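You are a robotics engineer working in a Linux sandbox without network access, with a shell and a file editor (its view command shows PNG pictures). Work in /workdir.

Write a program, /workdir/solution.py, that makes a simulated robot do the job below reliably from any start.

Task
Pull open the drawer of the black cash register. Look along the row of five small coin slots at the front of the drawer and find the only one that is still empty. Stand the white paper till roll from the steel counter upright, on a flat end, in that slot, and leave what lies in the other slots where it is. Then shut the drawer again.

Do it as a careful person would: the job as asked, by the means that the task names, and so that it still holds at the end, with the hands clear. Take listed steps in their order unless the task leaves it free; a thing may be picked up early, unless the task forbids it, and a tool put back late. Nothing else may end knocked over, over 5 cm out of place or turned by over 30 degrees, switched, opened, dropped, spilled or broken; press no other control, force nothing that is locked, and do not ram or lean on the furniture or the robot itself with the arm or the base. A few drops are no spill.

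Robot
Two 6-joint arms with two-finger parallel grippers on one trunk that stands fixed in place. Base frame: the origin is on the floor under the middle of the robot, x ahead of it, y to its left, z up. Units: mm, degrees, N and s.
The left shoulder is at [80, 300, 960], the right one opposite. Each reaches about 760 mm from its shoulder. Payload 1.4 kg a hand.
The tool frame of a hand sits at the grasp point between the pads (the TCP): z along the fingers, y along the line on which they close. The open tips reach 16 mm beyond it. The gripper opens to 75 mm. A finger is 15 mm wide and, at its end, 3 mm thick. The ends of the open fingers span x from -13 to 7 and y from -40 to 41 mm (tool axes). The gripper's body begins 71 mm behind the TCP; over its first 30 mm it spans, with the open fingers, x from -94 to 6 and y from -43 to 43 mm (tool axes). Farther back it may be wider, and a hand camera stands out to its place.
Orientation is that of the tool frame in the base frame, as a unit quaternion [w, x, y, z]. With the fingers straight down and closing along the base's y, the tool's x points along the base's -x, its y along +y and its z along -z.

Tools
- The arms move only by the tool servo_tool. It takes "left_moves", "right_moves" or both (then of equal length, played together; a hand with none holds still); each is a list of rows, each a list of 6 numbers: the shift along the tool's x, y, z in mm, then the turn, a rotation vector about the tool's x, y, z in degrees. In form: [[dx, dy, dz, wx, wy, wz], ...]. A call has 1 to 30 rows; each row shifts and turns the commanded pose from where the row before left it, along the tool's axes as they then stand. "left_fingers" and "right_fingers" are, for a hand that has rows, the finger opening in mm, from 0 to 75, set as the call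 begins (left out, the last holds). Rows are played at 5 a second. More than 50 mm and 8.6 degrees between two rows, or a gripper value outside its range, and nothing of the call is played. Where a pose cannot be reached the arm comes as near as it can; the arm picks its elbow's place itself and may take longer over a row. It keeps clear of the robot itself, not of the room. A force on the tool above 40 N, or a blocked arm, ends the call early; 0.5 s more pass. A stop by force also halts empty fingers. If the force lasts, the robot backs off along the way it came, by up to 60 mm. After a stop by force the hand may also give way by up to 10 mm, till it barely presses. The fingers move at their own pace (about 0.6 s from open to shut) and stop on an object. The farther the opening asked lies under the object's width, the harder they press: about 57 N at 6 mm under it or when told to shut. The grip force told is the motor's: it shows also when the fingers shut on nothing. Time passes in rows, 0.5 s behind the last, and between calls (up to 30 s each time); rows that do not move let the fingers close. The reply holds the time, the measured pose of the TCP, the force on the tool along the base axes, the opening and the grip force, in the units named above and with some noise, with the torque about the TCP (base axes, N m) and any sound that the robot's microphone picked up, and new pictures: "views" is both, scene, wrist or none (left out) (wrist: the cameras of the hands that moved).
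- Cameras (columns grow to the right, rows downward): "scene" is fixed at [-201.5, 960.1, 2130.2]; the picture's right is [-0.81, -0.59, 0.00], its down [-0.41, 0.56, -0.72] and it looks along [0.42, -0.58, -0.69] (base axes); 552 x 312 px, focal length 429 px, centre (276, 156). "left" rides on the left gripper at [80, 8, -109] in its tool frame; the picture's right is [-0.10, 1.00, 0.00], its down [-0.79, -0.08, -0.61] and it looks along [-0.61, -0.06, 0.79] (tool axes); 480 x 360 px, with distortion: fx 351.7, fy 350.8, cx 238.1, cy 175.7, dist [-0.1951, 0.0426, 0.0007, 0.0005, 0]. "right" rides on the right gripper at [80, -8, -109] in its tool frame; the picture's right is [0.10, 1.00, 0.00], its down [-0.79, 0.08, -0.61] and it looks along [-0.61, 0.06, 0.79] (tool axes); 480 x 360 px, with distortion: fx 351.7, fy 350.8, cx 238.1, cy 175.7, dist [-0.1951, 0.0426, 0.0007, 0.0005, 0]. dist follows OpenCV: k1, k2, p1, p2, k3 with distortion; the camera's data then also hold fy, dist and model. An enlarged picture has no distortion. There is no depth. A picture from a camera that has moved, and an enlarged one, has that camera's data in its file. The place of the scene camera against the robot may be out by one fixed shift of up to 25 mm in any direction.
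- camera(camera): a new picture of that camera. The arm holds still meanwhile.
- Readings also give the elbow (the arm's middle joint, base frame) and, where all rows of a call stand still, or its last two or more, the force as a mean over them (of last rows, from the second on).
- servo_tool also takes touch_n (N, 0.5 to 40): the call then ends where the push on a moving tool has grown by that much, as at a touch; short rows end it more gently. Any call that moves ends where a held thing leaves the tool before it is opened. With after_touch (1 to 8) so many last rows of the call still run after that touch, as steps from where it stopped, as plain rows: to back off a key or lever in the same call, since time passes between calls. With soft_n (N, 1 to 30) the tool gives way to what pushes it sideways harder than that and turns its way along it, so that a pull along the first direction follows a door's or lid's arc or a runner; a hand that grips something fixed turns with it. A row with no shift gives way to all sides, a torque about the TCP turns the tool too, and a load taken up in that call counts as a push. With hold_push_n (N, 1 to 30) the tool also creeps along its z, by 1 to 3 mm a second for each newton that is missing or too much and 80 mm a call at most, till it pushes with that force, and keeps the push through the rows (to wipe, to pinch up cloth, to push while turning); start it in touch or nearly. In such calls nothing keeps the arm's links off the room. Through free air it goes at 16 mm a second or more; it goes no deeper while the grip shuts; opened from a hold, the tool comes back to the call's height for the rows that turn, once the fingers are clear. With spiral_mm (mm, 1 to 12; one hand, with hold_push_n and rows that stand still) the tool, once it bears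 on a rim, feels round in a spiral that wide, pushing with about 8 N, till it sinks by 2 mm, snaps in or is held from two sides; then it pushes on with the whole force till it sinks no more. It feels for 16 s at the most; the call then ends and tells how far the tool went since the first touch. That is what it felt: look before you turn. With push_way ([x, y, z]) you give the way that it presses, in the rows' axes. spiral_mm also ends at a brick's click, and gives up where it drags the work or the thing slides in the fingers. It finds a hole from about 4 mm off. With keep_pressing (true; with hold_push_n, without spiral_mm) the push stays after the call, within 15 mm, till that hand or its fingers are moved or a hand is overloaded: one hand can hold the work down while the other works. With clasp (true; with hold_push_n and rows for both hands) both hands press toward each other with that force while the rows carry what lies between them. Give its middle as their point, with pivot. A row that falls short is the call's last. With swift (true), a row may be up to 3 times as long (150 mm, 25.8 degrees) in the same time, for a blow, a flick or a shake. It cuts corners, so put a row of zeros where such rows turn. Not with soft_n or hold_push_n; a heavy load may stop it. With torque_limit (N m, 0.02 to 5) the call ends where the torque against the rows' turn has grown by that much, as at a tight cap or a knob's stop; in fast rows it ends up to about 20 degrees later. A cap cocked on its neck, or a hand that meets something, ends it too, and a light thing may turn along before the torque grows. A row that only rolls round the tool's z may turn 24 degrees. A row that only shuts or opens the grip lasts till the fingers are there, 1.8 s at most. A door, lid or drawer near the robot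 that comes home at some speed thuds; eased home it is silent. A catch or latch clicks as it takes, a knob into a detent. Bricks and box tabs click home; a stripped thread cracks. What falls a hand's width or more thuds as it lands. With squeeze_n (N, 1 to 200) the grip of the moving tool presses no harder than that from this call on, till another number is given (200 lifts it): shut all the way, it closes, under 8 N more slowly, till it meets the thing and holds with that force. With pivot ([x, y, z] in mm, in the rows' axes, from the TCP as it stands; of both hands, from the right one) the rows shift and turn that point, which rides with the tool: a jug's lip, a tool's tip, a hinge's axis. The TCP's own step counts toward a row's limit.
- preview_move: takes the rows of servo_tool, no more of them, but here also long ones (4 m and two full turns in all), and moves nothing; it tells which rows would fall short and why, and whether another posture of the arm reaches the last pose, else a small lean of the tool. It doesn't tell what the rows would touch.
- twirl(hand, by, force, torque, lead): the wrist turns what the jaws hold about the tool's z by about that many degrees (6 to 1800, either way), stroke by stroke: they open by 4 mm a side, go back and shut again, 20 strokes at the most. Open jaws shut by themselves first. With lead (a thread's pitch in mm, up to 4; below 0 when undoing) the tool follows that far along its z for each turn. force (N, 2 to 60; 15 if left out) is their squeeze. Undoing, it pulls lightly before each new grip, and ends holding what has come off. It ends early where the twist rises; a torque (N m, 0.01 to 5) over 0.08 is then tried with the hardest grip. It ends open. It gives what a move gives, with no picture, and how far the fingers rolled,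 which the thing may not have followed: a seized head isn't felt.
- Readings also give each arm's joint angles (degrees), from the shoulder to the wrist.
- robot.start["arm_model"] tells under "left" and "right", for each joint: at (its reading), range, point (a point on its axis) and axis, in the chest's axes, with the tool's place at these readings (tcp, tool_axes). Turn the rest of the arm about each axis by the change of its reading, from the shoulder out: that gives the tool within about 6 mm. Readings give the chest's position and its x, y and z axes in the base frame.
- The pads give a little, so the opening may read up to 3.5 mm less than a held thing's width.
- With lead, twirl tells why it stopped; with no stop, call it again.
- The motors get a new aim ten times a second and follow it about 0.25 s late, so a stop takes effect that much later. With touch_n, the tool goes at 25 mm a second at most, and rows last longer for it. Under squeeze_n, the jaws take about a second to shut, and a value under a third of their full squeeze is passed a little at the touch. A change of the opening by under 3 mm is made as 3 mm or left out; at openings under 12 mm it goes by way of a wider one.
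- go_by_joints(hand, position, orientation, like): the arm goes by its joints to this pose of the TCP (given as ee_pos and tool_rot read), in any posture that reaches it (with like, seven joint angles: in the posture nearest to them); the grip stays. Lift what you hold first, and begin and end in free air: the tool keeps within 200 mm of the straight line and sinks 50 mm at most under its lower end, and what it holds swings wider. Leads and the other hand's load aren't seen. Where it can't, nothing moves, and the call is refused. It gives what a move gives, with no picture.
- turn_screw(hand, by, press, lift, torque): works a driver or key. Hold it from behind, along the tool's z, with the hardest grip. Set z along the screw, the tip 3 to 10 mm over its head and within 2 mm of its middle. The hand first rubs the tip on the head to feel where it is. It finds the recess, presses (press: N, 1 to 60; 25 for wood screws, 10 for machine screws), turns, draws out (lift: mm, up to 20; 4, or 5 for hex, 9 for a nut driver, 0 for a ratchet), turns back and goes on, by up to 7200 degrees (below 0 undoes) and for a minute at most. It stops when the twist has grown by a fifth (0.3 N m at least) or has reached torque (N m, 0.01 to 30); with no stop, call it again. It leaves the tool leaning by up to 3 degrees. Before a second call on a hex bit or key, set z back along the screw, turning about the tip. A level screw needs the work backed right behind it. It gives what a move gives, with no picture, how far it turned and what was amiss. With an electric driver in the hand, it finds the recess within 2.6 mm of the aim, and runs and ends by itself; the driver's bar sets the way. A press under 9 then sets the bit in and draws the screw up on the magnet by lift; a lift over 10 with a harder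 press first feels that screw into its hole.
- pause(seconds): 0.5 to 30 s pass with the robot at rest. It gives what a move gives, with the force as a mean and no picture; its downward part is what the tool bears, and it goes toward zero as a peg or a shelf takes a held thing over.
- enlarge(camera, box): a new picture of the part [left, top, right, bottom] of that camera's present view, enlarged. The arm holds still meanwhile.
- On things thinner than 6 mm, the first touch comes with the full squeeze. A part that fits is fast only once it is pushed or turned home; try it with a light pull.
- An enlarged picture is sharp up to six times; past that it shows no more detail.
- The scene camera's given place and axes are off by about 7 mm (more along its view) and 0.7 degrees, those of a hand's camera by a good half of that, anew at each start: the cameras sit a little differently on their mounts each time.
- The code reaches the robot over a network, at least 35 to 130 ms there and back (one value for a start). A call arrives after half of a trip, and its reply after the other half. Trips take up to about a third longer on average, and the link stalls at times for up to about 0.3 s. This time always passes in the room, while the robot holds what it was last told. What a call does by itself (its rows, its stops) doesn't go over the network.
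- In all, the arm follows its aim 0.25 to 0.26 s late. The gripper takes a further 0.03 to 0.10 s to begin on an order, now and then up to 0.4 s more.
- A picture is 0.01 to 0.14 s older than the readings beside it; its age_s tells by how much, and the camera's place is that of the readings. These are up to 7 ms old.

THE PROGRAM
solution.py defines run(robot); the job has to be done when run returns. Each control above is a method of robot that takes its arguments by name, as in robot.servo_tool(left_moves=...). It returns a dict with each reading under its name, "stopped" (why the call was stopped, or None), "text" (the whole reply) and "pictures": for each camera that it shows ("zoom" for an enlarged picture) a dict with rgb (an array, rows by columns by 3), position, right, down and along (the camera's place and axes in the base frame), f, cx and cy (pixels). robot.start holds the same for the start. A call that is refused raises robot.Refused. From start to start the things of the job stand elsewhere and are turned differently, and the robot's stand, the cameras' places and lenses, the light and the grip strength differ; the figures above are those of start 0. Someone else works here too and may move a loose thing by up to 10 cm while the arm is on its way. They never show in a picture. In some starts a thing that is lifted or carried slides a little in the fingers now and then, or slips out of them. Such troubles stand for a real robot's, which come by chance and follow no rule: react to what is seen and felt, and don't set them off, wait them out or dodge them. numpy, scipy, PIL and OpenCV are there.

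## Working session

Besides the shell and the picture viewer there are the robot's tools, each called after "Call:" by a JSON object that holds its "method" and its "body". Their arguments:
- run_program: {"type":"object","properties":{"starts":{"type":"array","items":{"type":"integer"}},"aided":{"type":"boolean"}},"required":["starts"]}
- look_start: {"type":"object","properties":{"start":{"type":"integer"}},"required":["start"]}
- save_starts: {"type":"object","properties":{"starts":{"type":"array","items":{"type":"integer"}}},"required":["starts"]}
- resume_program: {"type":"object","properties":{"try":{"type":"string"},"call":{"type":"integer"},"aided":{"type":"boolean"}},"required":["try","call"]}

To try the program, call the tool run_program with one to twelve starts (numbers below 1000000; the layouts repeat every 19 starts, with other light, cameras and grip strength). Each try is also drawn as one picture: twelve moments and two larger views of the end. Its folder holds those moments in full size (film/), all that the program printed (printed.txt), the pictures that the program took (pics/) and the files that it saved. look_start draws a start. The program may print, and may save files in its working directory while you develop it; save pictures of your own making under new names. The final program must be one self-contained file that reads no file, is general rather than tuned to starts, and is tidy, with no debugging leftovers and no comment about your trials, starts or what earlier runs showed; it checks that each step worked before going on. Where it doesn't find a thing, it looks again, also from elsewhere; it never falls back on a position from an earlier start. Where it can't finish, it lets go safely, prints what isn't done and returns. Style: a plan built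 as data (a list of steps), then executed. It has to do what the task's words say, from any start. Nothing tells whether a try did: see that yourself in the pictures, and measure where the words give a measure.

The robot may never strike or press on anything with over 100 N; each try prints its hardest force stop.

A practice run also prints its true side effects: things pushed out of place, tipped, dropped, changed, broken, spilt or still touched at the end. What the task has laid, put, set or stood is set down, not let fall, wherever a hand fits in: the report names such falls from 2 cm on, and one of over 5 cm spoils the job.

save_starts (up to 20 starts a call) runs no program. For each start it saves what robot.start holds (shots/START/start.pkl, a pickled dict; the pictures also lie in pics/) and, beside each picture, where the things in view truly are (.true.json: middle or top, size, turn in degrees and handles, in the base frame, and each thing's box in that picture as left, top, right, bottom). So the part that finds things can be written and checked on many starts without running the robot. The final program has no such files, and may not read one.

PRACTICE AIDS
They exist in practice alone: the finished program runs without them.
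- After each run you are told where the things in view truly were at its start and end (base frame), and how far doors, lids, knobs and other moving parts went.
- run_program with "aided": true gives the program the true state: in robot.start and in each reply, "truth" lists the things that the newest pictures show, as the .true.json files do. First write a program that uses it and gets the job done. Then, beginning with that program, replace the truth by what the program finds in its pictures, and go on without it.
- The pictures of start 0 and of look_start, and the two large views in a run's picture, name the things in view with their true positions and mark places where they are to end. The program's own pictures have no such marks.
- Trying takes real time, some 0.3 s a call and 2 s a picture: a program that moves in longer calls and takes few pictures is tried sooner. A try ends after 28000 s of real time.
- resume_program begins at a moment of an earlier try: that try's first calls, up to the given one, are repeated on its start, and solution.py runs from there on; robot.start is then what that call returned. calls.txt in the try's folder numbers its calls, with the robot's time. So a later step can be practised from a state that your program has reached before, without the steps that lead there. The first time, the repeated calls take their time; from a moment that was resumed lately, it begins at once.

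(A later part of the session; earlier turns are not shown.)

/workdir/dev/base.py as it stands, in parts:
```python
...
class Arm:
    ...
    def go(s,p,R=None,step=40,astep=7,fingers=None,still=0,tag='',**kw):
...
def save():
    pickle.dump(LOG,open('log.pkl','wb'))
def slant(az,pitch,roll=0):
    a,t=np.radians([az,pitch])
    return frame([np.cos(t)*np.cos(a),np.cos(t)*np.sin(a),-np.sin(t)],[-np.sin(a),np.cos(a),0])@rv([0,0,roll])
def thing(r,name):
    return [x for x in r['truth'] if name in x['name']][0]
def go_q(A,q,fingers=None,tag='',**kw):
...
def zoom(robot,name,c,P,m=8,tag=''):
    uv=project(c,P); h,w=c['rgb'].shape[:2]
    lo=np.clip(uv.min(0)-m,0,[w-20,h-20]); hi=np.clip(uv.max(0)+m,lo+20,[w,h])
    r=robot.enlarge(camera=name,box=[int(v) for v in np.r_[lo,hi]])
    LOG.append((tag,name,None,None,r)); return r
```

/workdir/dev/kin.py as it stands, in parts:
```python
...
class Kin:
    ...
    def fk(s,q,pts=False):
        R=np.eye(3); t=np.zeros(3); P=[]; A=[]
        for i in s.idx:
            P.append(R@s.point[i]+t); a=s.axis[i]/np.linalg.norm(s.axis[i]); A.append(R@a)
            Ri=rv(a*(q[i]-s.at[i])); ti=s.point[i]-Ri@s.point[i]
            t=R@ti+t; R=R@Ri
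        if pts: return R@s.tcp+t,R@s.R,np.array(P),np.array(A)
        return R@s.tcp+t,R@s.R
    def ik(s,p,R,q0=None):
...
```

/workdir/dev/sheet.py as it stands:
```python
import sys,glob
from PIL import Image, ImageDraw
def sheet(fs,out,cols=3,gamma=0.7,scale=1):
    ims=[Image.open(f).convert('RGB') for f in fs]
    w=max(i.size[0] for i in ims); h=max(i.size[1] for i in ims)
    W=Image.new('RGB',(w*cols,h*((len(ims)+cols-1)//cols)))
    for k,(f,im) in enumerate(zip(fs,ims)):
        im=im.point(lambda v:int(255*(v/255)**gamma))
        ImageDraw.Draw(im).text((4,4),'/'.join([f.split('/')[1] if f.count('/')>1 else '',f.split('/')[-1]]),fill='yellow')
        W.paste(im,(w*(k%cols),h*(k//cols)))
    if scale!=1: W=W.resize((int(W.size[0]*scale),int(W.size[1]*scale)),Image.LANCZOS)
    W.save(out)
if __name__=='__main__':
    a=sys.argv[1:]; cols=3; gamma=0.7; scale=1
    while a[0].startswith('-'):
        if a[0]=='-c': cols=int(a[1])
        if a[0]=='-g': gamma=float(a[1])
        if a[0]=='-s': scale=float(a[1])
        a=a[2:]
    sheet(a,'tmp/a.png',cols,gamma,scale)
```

Call:
{"method": "run_program", "body": {"starts": [0,1,2], "aided": true}}

```text
start 0: the program ran to its end; ended at 29 s after 19 calls; force stops 0; side effects: none; picture: runs/007_start0/film.png
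truly, at the start (base frame, mm): cash register cash drawer middle [875.0, -50.0, 936.0], slid to 0.0 (shut 0.0, open 300.0); till roll middle [551.0, 361.0, 925.0], turned 143.0 degrees
truly, at the end (base frame, mm): cash register cash drawer middle [599.0, -50.0, 936.0], slid to 276.3 (shut 0.0, open 300.0); till roll middle [551.0, 361.0, 925.0], turned 143.0 degrees; second cash register coin slot top [516.0, 12.0, 923.0], turned -90.0 degrees; beer token middle [499.0, -50.0, 926.0], turned 0.0 degrees; beer token middle [499.0, -112.0, 926.0], turned 0.0 degrees; beer token middle [499.0, -175.0, 926.0], turned 0.0 degrees; beer token middle [499.0, 75.0, 926.0], turned 0.0 degrees; cash register cash key middle [827.0, -169.0, 1054.0], slid to -0.0 (shut 0.0, open 2.0); cash register one key middle [850.0, -25.0, 1061.0], slid to -0.0 (shut 0.0, open 2.0)
truly, parts that move: cash register cash drawer slides from 0 (shut) to 300 (open) mm: 0 at the start, 0 to 276.3 on the way, 276.3 at the end; cash register cash key slides from 0 (shut) to 2 (open) mm: -0 at the start, -0 to -0 on the way, -0 at the end; cash register one key slides from 0 (shut) to 2 (open) mm: -0 at the start, -0 to -0 on the way, -0 at the end; cash register five key slides from 0 (shut) to 2 (open) mm: -0 at the start, -0 to -0 on the way, -0 at the end; cash register void key slides from 0 (shut) to 2 (open) mm: -0 at the start, -0 to -0 on the way, -0 at the end
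.5  0.  -0.7] rot [ 0.4 -0.3  0.2] F [-5.2, -0.9, -5.7] open 75.0 0.2 q [-0.3, 4.6, 0.0, 67.6, 82.6, 88.1, -4.8] None
top_closed right t 7.8 cmd [ 472.8 -107.9 1196.7] err [-1.  -2.1 -1.4] rot [-0.6  0.  -0. ] F [-1.5, -0.7, -1.6] open 75.0 0.1 q [10.4, 16.4, 0.0, 54.7, 72.3, 62.9, 109.0] None
top_closed2 right t 9.0 cmd [ 463.3 -105.  1174.4] err [ 2.3  0.  -2.4] rot [ 0.4  0.8 -0.2] F [5.9, 1.5, 5.7] open 75.0 0.1 q [14.8, 5.6, 0.0, 74.7, 55.2, 74.6, 105.4] None
pre right t 11.4 cmd [ 586.  -50. 1010.] err [1.1 0.6 7.8] rot [ 0.6 -0.6  0.4] F [2.7, 1.1, 2.8] open 56.0 0.0 q [29.3, 24.1, 0.0, 108.5, -26.2, 117.8, 98.4] None
pre right t 12.6 cmd [676. -50. 950.] err [-3.8  0.4  3.3] rot [0.1 0.1 0.1] F [-8.1, -3.8, 1.8] open 56.0 0.1 q [24.5, 45.4, 0.0, 88.8, -27.7, 113.5, 96.8] None
touch right t 15.3 cmd [731. -50. 950.] err [-14.9   2.4   7.6] rot [ 0.5 -0.6 -0.3] F [-2.9, 0.0, 0.3] open 56.0 0.1 q [22.9, 53.8, 0.0, 72.6, -20.8, 112.2, 96.6] stopped in row 10 (right hand): the force on the tool changed by as much as was asked; the commanded pose now lies on the row's line, as far along as the tool got
back right t 16.1 cmd [714.1 -50.  950. ] err [1.8 2.4 7.7] rot [ 0.6 -0.7 -0.3] F [2.6, 1.8, 0.1] open 56.0 0.6 q [22.9, 53.8, 0.0, 72.8, -21.0, 112.2, 96.6] None
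grip right t 17.7 cmd [714.1 -50.  950. ] err [1.1 3.3 7.8] rot [ 1.3 -1.1 -0.1] F [2.8, 1.2, -0.8] open 28.0 56.4 q [22.9, 53.8, 0.0, 73.4, -22.2, 111.8, 97.0] None
pull right t 22.1 cmd [434.1 -50.  950. ] err [3.7 4.8 6.8] rot [ 1.5 -2.9  0.3] F [5.7, 3.8, 0.1] open 27.2 51.4 q [44.2, 13.7, 0.0, 144.5, -51.8, 132.4, 102.8] None
{'name': 'cash register cash drawer', 'centre': [599.0, -50.0, 936.0], 'handles': [[430.0, -50.0, 956.0]], 'moves': 'slides', 'axis': [-1.0, 0.0, 0.0], 'now': 276.3, 'shut_open': [0.0, 300.0]}
open right t 24.1 cmd [437.8 -45.2 956.8] err [ 0.5 -0.3 -0.3] rot [ 1.6 -2.9  0.2] F [0.1, 0.1, 0.3] open 56.0 0.1 q [44.1, 13.8, 0.0, 144.5, -51.8, 132.4, 102.9] None
back right t 25.0 cmd [402.8 -45.2 956.8] err [-0.7 -1.5 -5.1] rot [ 0.4 -2.4  0.5] F [3.0, 1.2, -1.9] open 56.0 0.0 q [49.0, 9.5, 0.0, 150.2, -51.1, 136.9, 104.2] None
up right t 26.2 cmd [ 402.8  -45.2 1056.8] err [ -7.4  -4.1 -10.5] rot [ 0.2 -2.1 -0.3] F [-2.7, -0.3, -3.8] open 56.0 0.1 q [43.4, -14.0, 0.0, 134.2, -3.3, 120.7, 104.4] None
top right t 28.4 cmd [ 453.8  -61.7 1180.4] err [-13.7  -6.3  -2.7] rot [ 0.4 -2.9  0.1] F [-5.7, -0.5, -5.1] open 75.0 0.1 q [18.2, 11.9, 0.0, 63.3, 69.6, 66.8, 116.4] None

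start 1: the program ran to its end; ended at 28 s after 19 calls; force stops 0; side effects: none; picture: runs/007_start1/film.png
truly, at the start (base frame, mm): cash register cash drawer middle [825.0, -100.0, 936.0], slid to -0.0 (shut 0.0, open 300.0); till roll middle [611.0, 147.0, 925.0], turned -56.0 degrees; cash register cash key middle [777.0, -219.0, 1054.0], slid to -0.0 (shut 0.0, open 2.0)
truly, at the end (base frame, mm): cash register cash drawer middle [577.0, -100.0, 936.0], slid to 248.3 (shut 0.0, open 300.0); till roll middle [611.0, 147.0, 925.0], turned -56.0 degrees; second cash register coin slot top [494.0, -38.0, 923.0], turned -90.0 degrees; beer token middle [517.0, -100.0, 926.0], turned 0.0 degrees; beer token middle [517.0, -162.0, 926.0], turned 0.0 degrees; beer token middle [517.0, -225.0, 926.0], turned 0.0 degrees; beer token middle [517.0, 25.0, 926.0], turned 0.0 degrees; cash register cash key middle [777.0, -219.0, 1054.0], slid to -0.0 (shut 0.0, open 2.0); cash register one key middle [800.0, -75.0, 1061.0], slid to -0.0 (shut 0.0, open 2.0); cash register five key middle [823.0, -99.0, 1068.0], slid to -0.0 (shut 0.0, open 2.0); cash register void key middle [846.0, -219.0, 1076.0], slid to -0.0 (shut 0.0, open 2.0)
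truly, parts that move: cash register cash drawer slides from 0 (shut) to 300 (open) mm: -0 at the start, -0 to 248.3 on the way, 248.3 at the end; cash register cash key slides from 0 (shut) to 2 (open) mm: -0 at the start, -0 to -0 on the way, -0 at the end; cash register one key slides from 0 (shut) to 2 (open) mm: -0 at the start, -0 to -0 on the way, -0 at the end; cash register five key slides from 0 (shut) to 2 (open) mm: -0 at the start, -0 to -0 on the way, -0 at the end; cash register void key slides from 0 (shut) to 2 (open) mm: -0 at the start, -0 to -0 on the way, -0 at the end
.3  0.2] F [2.3, -1.3, 2.8] open 74.9 0.1 q [-0.3, 4.7, 0.0, 68.0, 82.2, 88.1, -4.7] None
top_closed right t 7.9 cmd [ 472.6 -107.8 1196.7] err [ 0.4 -4.   0.4] rot [-0.4 -0.2  0. ] F [5.3, -1.2, 4.5] open 74.9 0.0 q [9.9, 16.6, 0.0, 54.1, 72.5, 62.5, 108.7] None
top_closed2 right t 9.2 cmd [ 463.2 -104.9 1174.4] err [ 0.4 -0.6 -0.5] rot [ 0.4  0.6 -0.2] F [3.2, 0.9, 3.5] open 74.9 0.1 q [14.8, 5.3, 0.0, 74.7, 55.4, 74.6, 105.4] None
pre right t 11.3 cmd [ 536. -100. 1010.] err [ 0.7 -1.2  4.7] rot [ 0.8 -0.2 -0.1] F [1.5, -0.7, 2.0] open 56.1 0.0 q [26.0, 11.3, 0.0, 126.6, -31.4, 115.0, 97.9] None
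pre right t 12.6 cmd [ 626. -100.  950.] err [-5.7  1.3  3.3] rot [ 0.2  0.3 -0. ] F [-8.5, -2.6, 1.2] open 56.1 0.2 q [21.4, 33.5, 0.0, 110.4, -37.7, 110.6, 96.1] None
touch right t 14.9 cmd [ 681. -100.  950.] err [-25.3   1.8   5.9] rot [ 0.6 -0.6 -0.1] F [-1.5, -0.1, 0.7] open 56.1 0.1 q [19.9, 39.2, 0.0, 100.6, -34.5, 109.2, 95.7] stopped in row 8 (right hand): the force on the tool changed by as much as was asked; the commanded pose now lies on the row's line, as far along as the tool got
back right t 15.7 cmd [ 653.7 -100.   950. ] err [1.8 2.1 6. ] rot [ 0.6 -0.6 -0. ] F [0.9, 0.9, -0.6] open 56.1 0.5 q [19.9, 39.2, 0.0, 100.6, -34.5, 109.2, 95.7] None
grip right t 17.3 cmd [ 653.7 -100.   950. ] err [ 3.9  1.9 14.9] rot [ 0.5 -2.8 -0.4] F [2.5, 1.8, 1.4] open 28.4 59.1 q [20.0, 39.2, 0.0, 100.6, -36.7, 109.8, 94.9] None
pull right t 21.3 cmd [ 403.7 -100.   950. ] err [ 4.5  6.1 12.8] rot [-0.1 -5.5  0.6] F [4.1, 2.0, 0.1] open 26.7 49.5 q [41.0, 5.2, 0.0, 158.0, -60.9, 129.7, 97.8] None
{'name': 'cash register cash drawer', 'centre': [577.0, -100.0, 936.0], 'handles': [[408.0, -100.0, 956.0]], 'moves': 'slides', 'axis': [-1.0, 0.0, 0.0], 'now': 248.3, 'shut_open': [0.0, 300.0]}
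open right t 23.4 cmd [408.2 -93.9 962.8] err [ 0.3 -0.1  0.3] rot [-0.3 -5.7  0.6] F [0.5, -0.8, -1.0] open 55.8 0.0 q [40.9, 5.2, 0.0, 158.0, -61.1, 129.7, 97.6] None
back right t 24.2 cmd [373.2 -93.9 962.8] err [ -0.6  -6.3 -16.1] rot [-1.2 -3.6 -0.3] F [3.9, 3.7, -2.2] open 55.8 0.0 q [46.5, 1.6, 0.0, 164.2, -59.5, 135.8, 100.7] None
up right t 25.4 cmd [ 373.2  -93.9 1062.8] err [-11.9  -4.2 -17.8] rot [-0.9 -3.6 -0.3] F [1.8, 1.4, -1.1] open 55.8 0.1 q [40.7, -28.9, 0.0, 144.7, -0.8, 119.1, 101.1] None
top right t 27.8 cmd [ 442.6 -111.7 1180.4] err [-18.8  -1.5  -7.7] rot [-1.2 -4.5  0.1] F [-6.5, 1.6, -7.0] open 74.9 0.1 q [11.8, 4.9, 0.0, 72.0, 69.5, 64.8, 109.4] None

start 2: the program ran to its end; ended at 28 s after 19 calls; force stops 0; side effects: none; picture: runs/007_start2/film.png
truly, at the start (base frame, mm): cash register cash drawer middle [875.0, -100.0, 936.0], slid to 0.0 (shut 0.0, open 300.0); till roll middle [518.0, 290.0, 925.0], turned 67.0 degrees
truly, at the end (base frame, mm): cash register cash drawer middle [875.0, -100.0, 936.0], slid to -0.0 (shut 0.0, open 300.0); till roll middle [518.0, 290.0, 925.0], turned 67.0 degrees; cash register cash key middle [827.0, -219.0, 1054.0], slid to -0.0 (shut 0.0, open 2.0); cash register one key middle [850.0, -75.0, 1061.0], slid to -0.0 (shut 0.0, open 2.0); cash register five key middle [873.0, -99.0, 1068.0], slid to -0.0 (shut 0.0, open 2.0); cash register void key middle [896.0, -219.0, 1076.0], slid to -0.0 (shut 0.0, open 2.0)
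truly, parts that move: cash register cash drawer slides from 0 (shut) to 300 (open) mm: 0 at the start, 0 to 0 on the way, -0 at the end; cash register cash key slides from 0 (shut) to 2 (open) mm: -0 at the start, -0 to -0 on the way, -0 at the end; cash register one key slides from 0 (shut) to 2 (open) mm: -0 at the start, -0 to -0 on the way, -0 at the end; cash register five key slides from 0 (shut) to 2 (open) mm: -0 at the start, -0 to -0 on the way, -0 at the end; cash register void key slides from 0 (shut) to 2 (open) mm: -0 at the start, -0 to -0 on the way, -0 at the end
 -0.5 -1.4] rot [0.  0.  0.6] F [-5.1, -1.4, -6.1] open 74.9 0.0 q [-0.3, 4.7, 0.0, 67.4, 82.9, 88.0, -4.4] None
top_closed right t 7.9 cmd [ 472.8 -107.8 1196.8] err [-1.7 -2.3 -1. ] rot [-0.6 -0.  -0. ] F [-5.3, -1.8, -5.0] open 74.9 0.0 q [10.3, 16.1, 0.0, 55.0, 72.1, 62.7, 108.9] None
top_closed2 right t 9.1 cmd [ 463.4 -104.9 1174.5] err [ 2.2  0.6 -1.4] rot [ 0.4  0.6 -0.1] F [5.0, 0.8, 6.0] open 74.9 0.2 q [14.9, 5.7, 0.0, 74.4, 55.3, 74.6, 105.3] None
pre right t 11.6 cmd [ 586. -100. 1010.] err [ 1.5 -0.1  7.6] rot [ 0.6 -0.6  0.1] F [0.3, -0.3, 4.0] open 56.1 0.1 q [22.9, 20.0, 0.0, 114.7, -29.1, 111.9, 96.7] None
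pre right t 13.0 cmd [ 676. -100.  950.] err [-3.4  0.4  4.6] rot [ 0.3 -0.3 -0.2] F [-7.9, -2.0, 1.7] open 56.1 0.1 q [19.1, 42.0, 0.0, 95.4, -31.8, 108.6, 95.4] None
touch right t 14.3 cmd [ 731. -100.  950.] err [-52.8   1.7   5.1] rot [ 0.4 -0.2 -0.3] F [-1.3, 0.4, -0.1] open 56.1 0.0 q [19.1, 43.0, 0.0, 93.3, -30.7, 108.7, 95.5] stopped in row 3 (right hand): the force on the tool changed by as much as was asked; the commanded pose now lies on the row's line, as far along as the tool got
back right t 15.2 cmd [ 676.2 -100.   950. ] err [1.7 2.1 5.1] rot [ 0.4 -0.2 -0.3] F [3.0, 2.2, 0.0] open 56.1 0.0 q [19.2, 43.0, 0.0, 93.4, -30.8, 108.7, 95.5] None
grip right t 17.0 cmd [ 676.2 -100.   950. ] err [1.7 2.3 4.8] rot [ 0.3 -0.2 -0.3] F [2.2, 1.0, 1.1] open 0.0 37.4 q [19.2, 43.0, 0.0, 93.4, -30.8, 108.8, 95.5] None
pull right t 21.4 cmd [ 396.2 -100.   950. ] err [2.3 3.1 0.1] rot [-0.3  0.1  0.1] F [4.1, 1.4, -1.0] open 0.0 37.1 q [41.8, 0.5, 0.0, 157.7, -48.2, 130.0, 102.9] None
{'name': 'cash register cash drawer', 'centre': [875.0, -100.0, 936.0], 'handles': [[706.0, -100.0, 956.0]], 'moves': 'slides', 'axis': [-1.0, 0.0, 0.0], 'now': -0.0, 'shut_open': [0.0, 300.0]}
open right t 23.3 cmd [398.5 -96.9 950.1] err [0.4 0.1 2.8] rot [ 0.3 -0.5 -0.2] F [1.4, 0.9, -0.7] open 56.1 0.0 q [41.8, 0.5, 0.0, 157.8, -49.2, 130.2, 102.9] None
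back right t 24.1 cmd [363.5 -96.9 950.1] err [0.6 0.5 1.6] rot [ 0.2 -0.6  0.1] F [4.0, 2.2, -2.7] open 56.1 0.1 q [48.0, -5.2, 0.0, 162.8, -46.6, 135.9, 105.7] None
up right t 25.4 cmd [ 363.5  -96.9 1050.1] err [-2.9 -3.1 -5.1] rot [ 0.  -0.4 -0.2] F [-1.2, 1.1, -3.0] open 56.1 0.0 q [39.4, -29.1, 0.0, 142.3, 4.6, 116.7, 103.4] None
top right t 28.1 cmd [ 574.2 -112.2 1164.3] err [-3.  -3.5  6.8] rot [-0.2 -1.5 -0.2] F [-0.5, 0.8, -0.8] open 74.9 0.1 q [7.5, 40.8, 0.0, 25.1, 74.8, 60.9, 112.5] None
```

```bash
cd /workdir; ls runs/007_start0/pics/*.png | tr '\n' ' '; python3 dev/sheet.py -c 4 $(ls runs/007_start[01]/pics/*.png | grep -v '000_' | grep -v 'scene\|016_\|013_' )
```

```text
runs/007_start0/pics/000_left.png runs/007_start0/pics/000_right.png runs/007_start0/pics/000_scene.png runs/007_start0/pics/001_zoom.png runs/007_start0/pics/004_left.png runs/007_start0/pics/005_right.png runs/007_start0/pics/007_right.png runs/007_start0/pics/008_zoom.png runs/007_start0/pics/010_right.png runs/007_start0/pics/015_right.png runs/007_start0/pics/020_right.png runs/007_start0/pics/020_scene.png runs/007_start0/pics/021_zoom.png runs/007_start0/pics/022_zoom.png 
```

View /workdir/tmp/a.png

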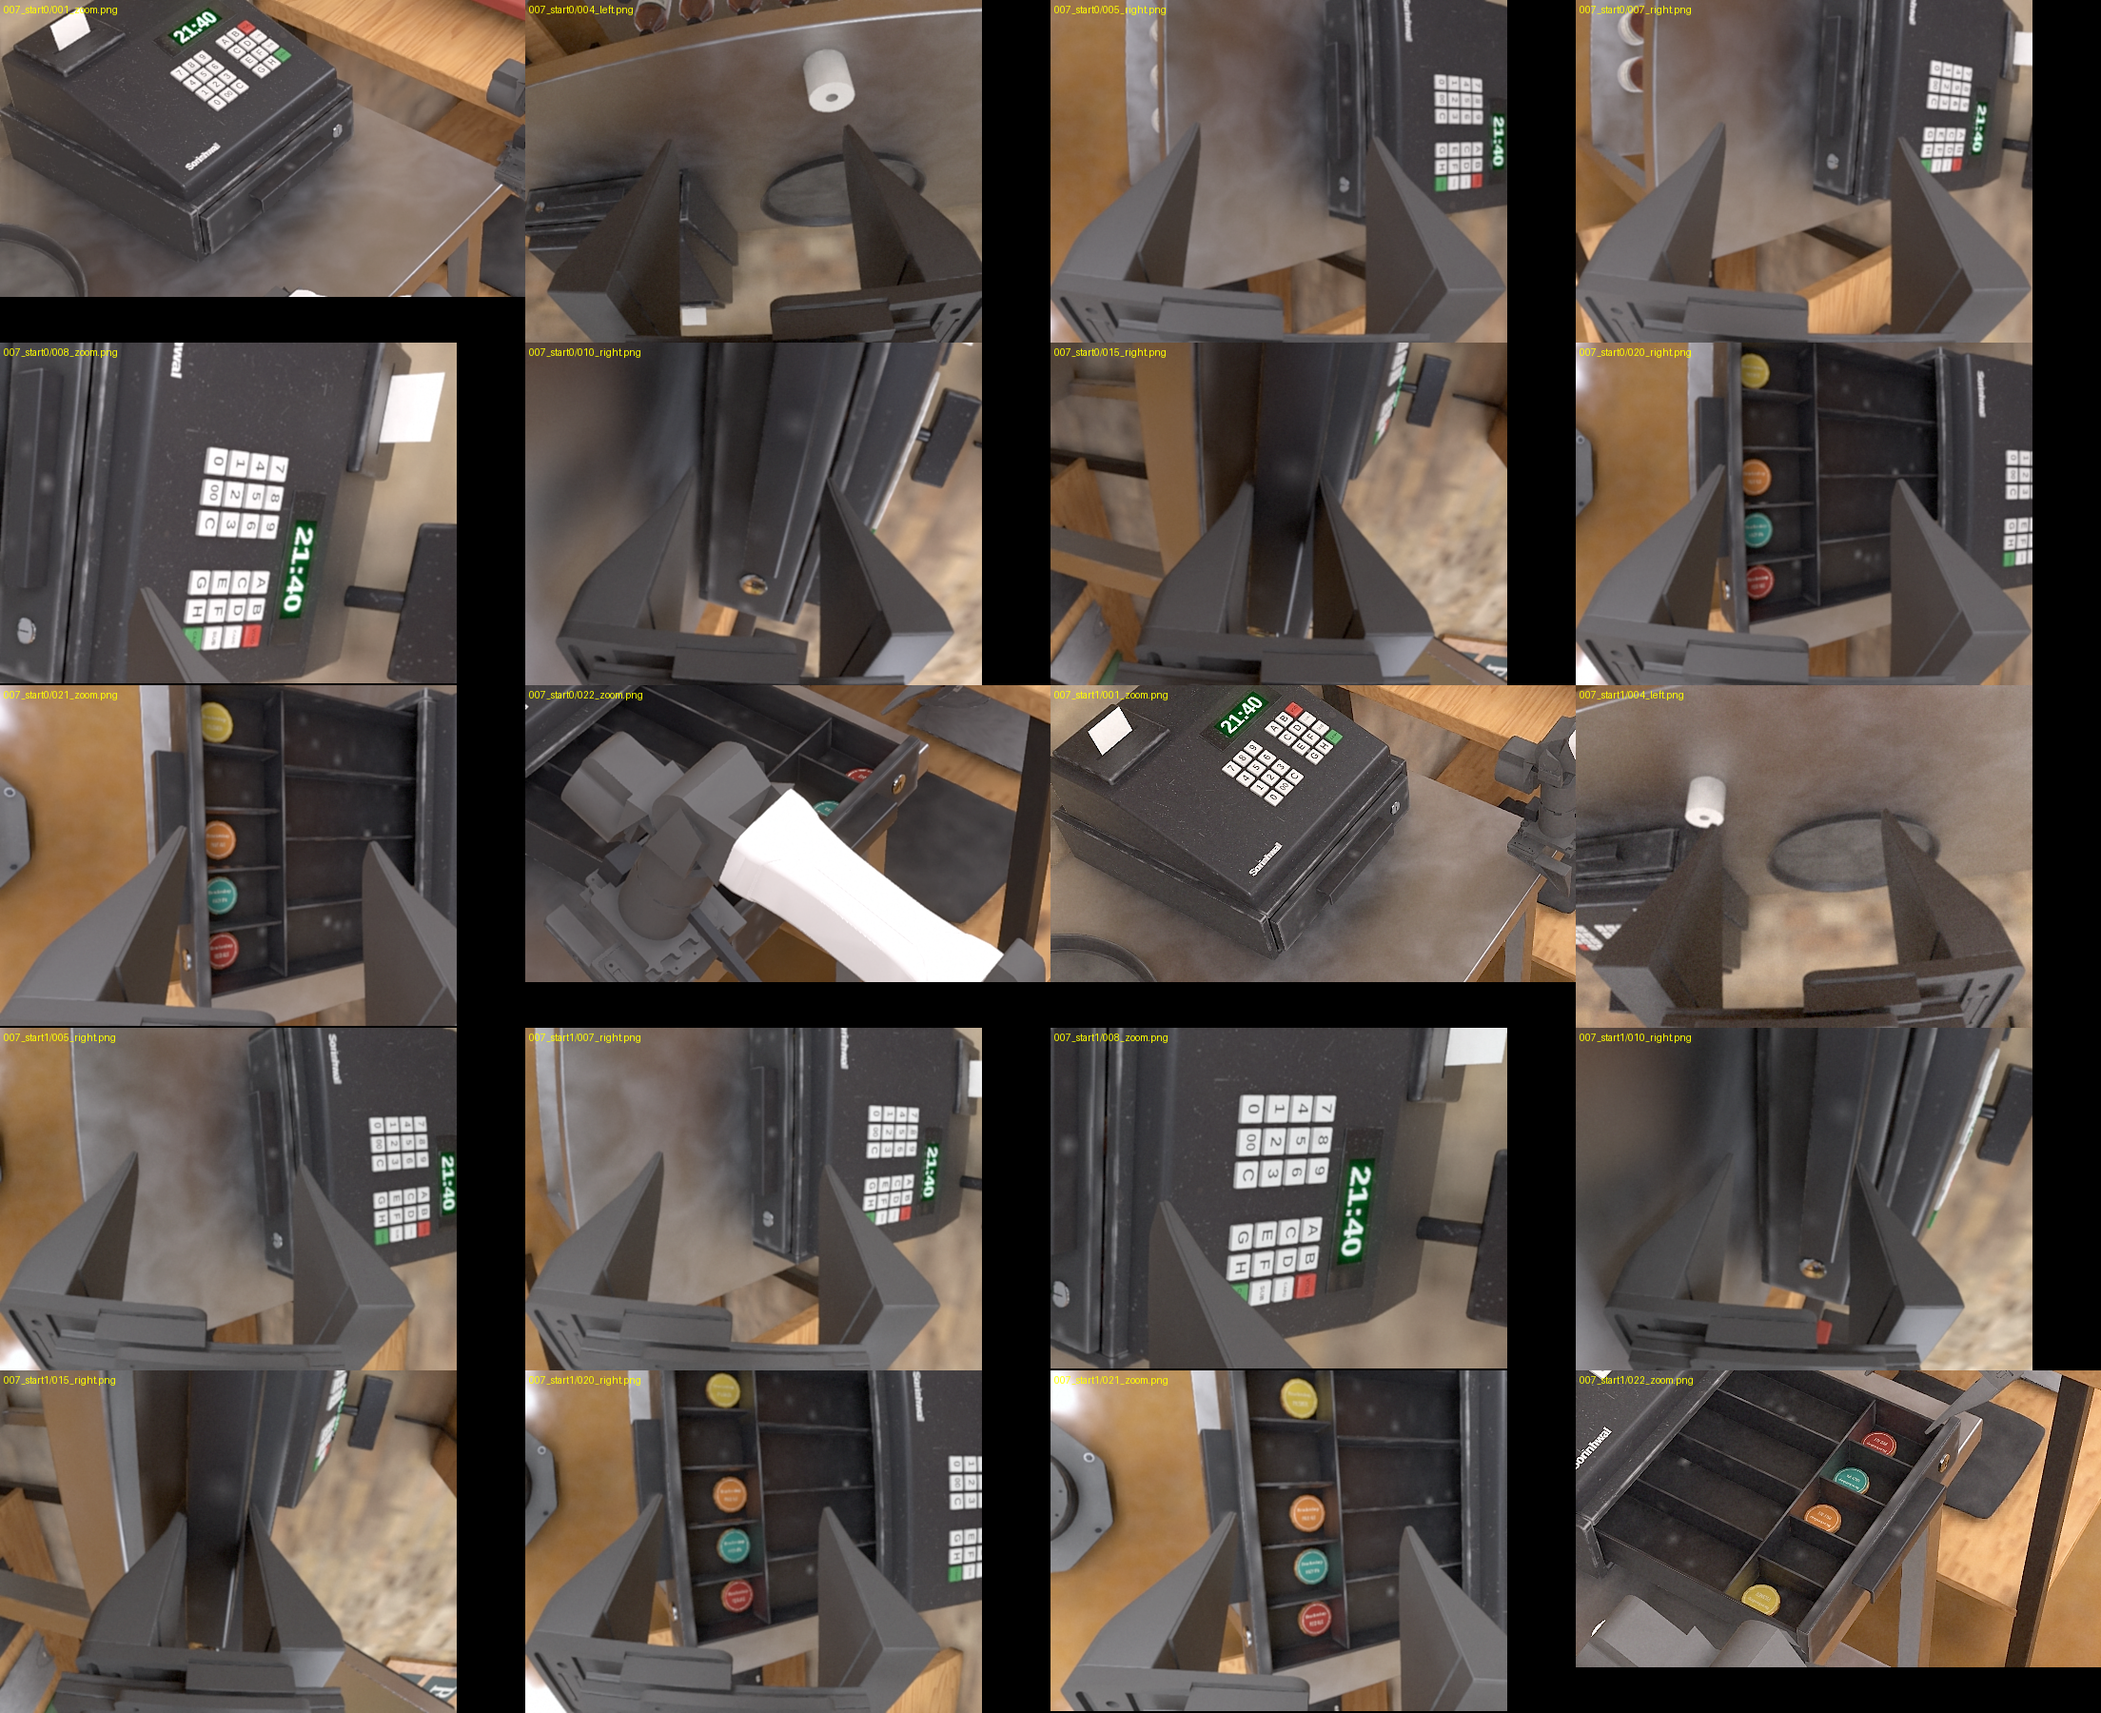

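```bash
cd /workdir; cat > dev/e5.py <<'EOF'
def run(robot):
    h=np.array(thing(robot.start,'drawer')['handles'][0])
    A=Arm(robot,'right'); L=Arm(robot,'left'); A.K=Kin(robot.start,'right'); L.K=Kin(robot.start,'left')
    S=robot.start['pictures']['scene']
    pad=h+np.array([[105,70,95],[105,-135,95],[205,70,125],[205,-135,125]])
    zoom(robot,'scene',S,pad,4,tag='scene_pad')
    zoom(robot,'scene',S,h+np.array([[0,170,-50],[0,-170,-50],[60,170,50],[60,-170,50]]),4,tag='scene_front')
    A.go([380,-300,1030],slant(0,75),tag='up')
    r=go_q(A,[5,12,0,58,62,70,109],tag='top_closed',views='wrist')
    zoom(robot,'right',r['pictures']['right'],pad,25,tag='pad')
    q,e=A.K.ik(np.array([h[0]-120,h[1],1010]),slant(0,15,90),[20,30,0,100,-20,110,95])
    go_q(A,q,tag='pre',fingers=56)
    r=A.go([h[0]-30,h[1],950],slant(0,15,90),tag='pre',views='wrist')
    for k in range(4):
        r=A.go([h[0]-10+8*k,h[1],950],step=4,tag='touch')
    r=A.go(A.p-[4,0,0],tag='back',views='wrist')
    r=A.go(A.p,tag='grip',fingers=0,still=3,views='wrist')
    r=A.go(A.p-[255 if h[0]<680 else 280,0,0],tag='pull',step=15,views='wrist')
    d=thing(r,'drawer'); print(d); H=np.array(d['handles'][0])
    A.go(A.p,fingers=56,still=3,tag='open')
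    A.go(A.p-[35,0,0],tag='back')
    A.go(A.p+[0,0,100],slant(10,25,90),tag='up')
    p,R=A.K.fk([10.5,16.6,0,54.4,79.6,62.4,109.4])
    q,e=A.K.ik(p+[(H[0]-426)*0.5,h[1]+110,0],R,[10.5,16.6,0,54.4,79.6,62.4,109.4])
    r=go_q(A,q,tag='top',views='wrist',fingers=75)
    go_q(A,[-15,0,0,90,60,90,0],tag='park')
    row=H+np.array([[0,170,20],[0,-170,20],[140,170,0],[140,-170,0],[0,170,-50],[0,-170,-50]])
    zoom(robot,'scene',S,np.r_[row,h+[[60,170,50],[60,-170,50]]],4,tag='scene_open')
    zoom(robot,'scene',S,row*[1,.5,1]+[0,.5*H[1]+85,0],2,tag='scene_open_l')
    zoom(robot,'scene',S,row*[1,.5,1]+[0,.5*H[1]-85,0],2,tag='scene_open_r')
    L.go([min(L.p[0],370),300,1030],slant(0,70),tag='up')
    r=L.go([380,300,1120],slant(-5,65),tag='rollview',views='wrist')
    s=H+[86,62,0]; az=np.degrees(np.arctan2(s[1]-300,s[0]-60))
    L.go([s[0]-30,s[1]+20,1080],slant(az,50),tag='hover',views='wrist')
    L.go([s[0],s[1],1040],slant(az,50),tag='hover',views='wrist')
    save()
EOF
cat dev/kin.py dev/base.py dev/e5.py > solution.py
```

```text
(no output)
```

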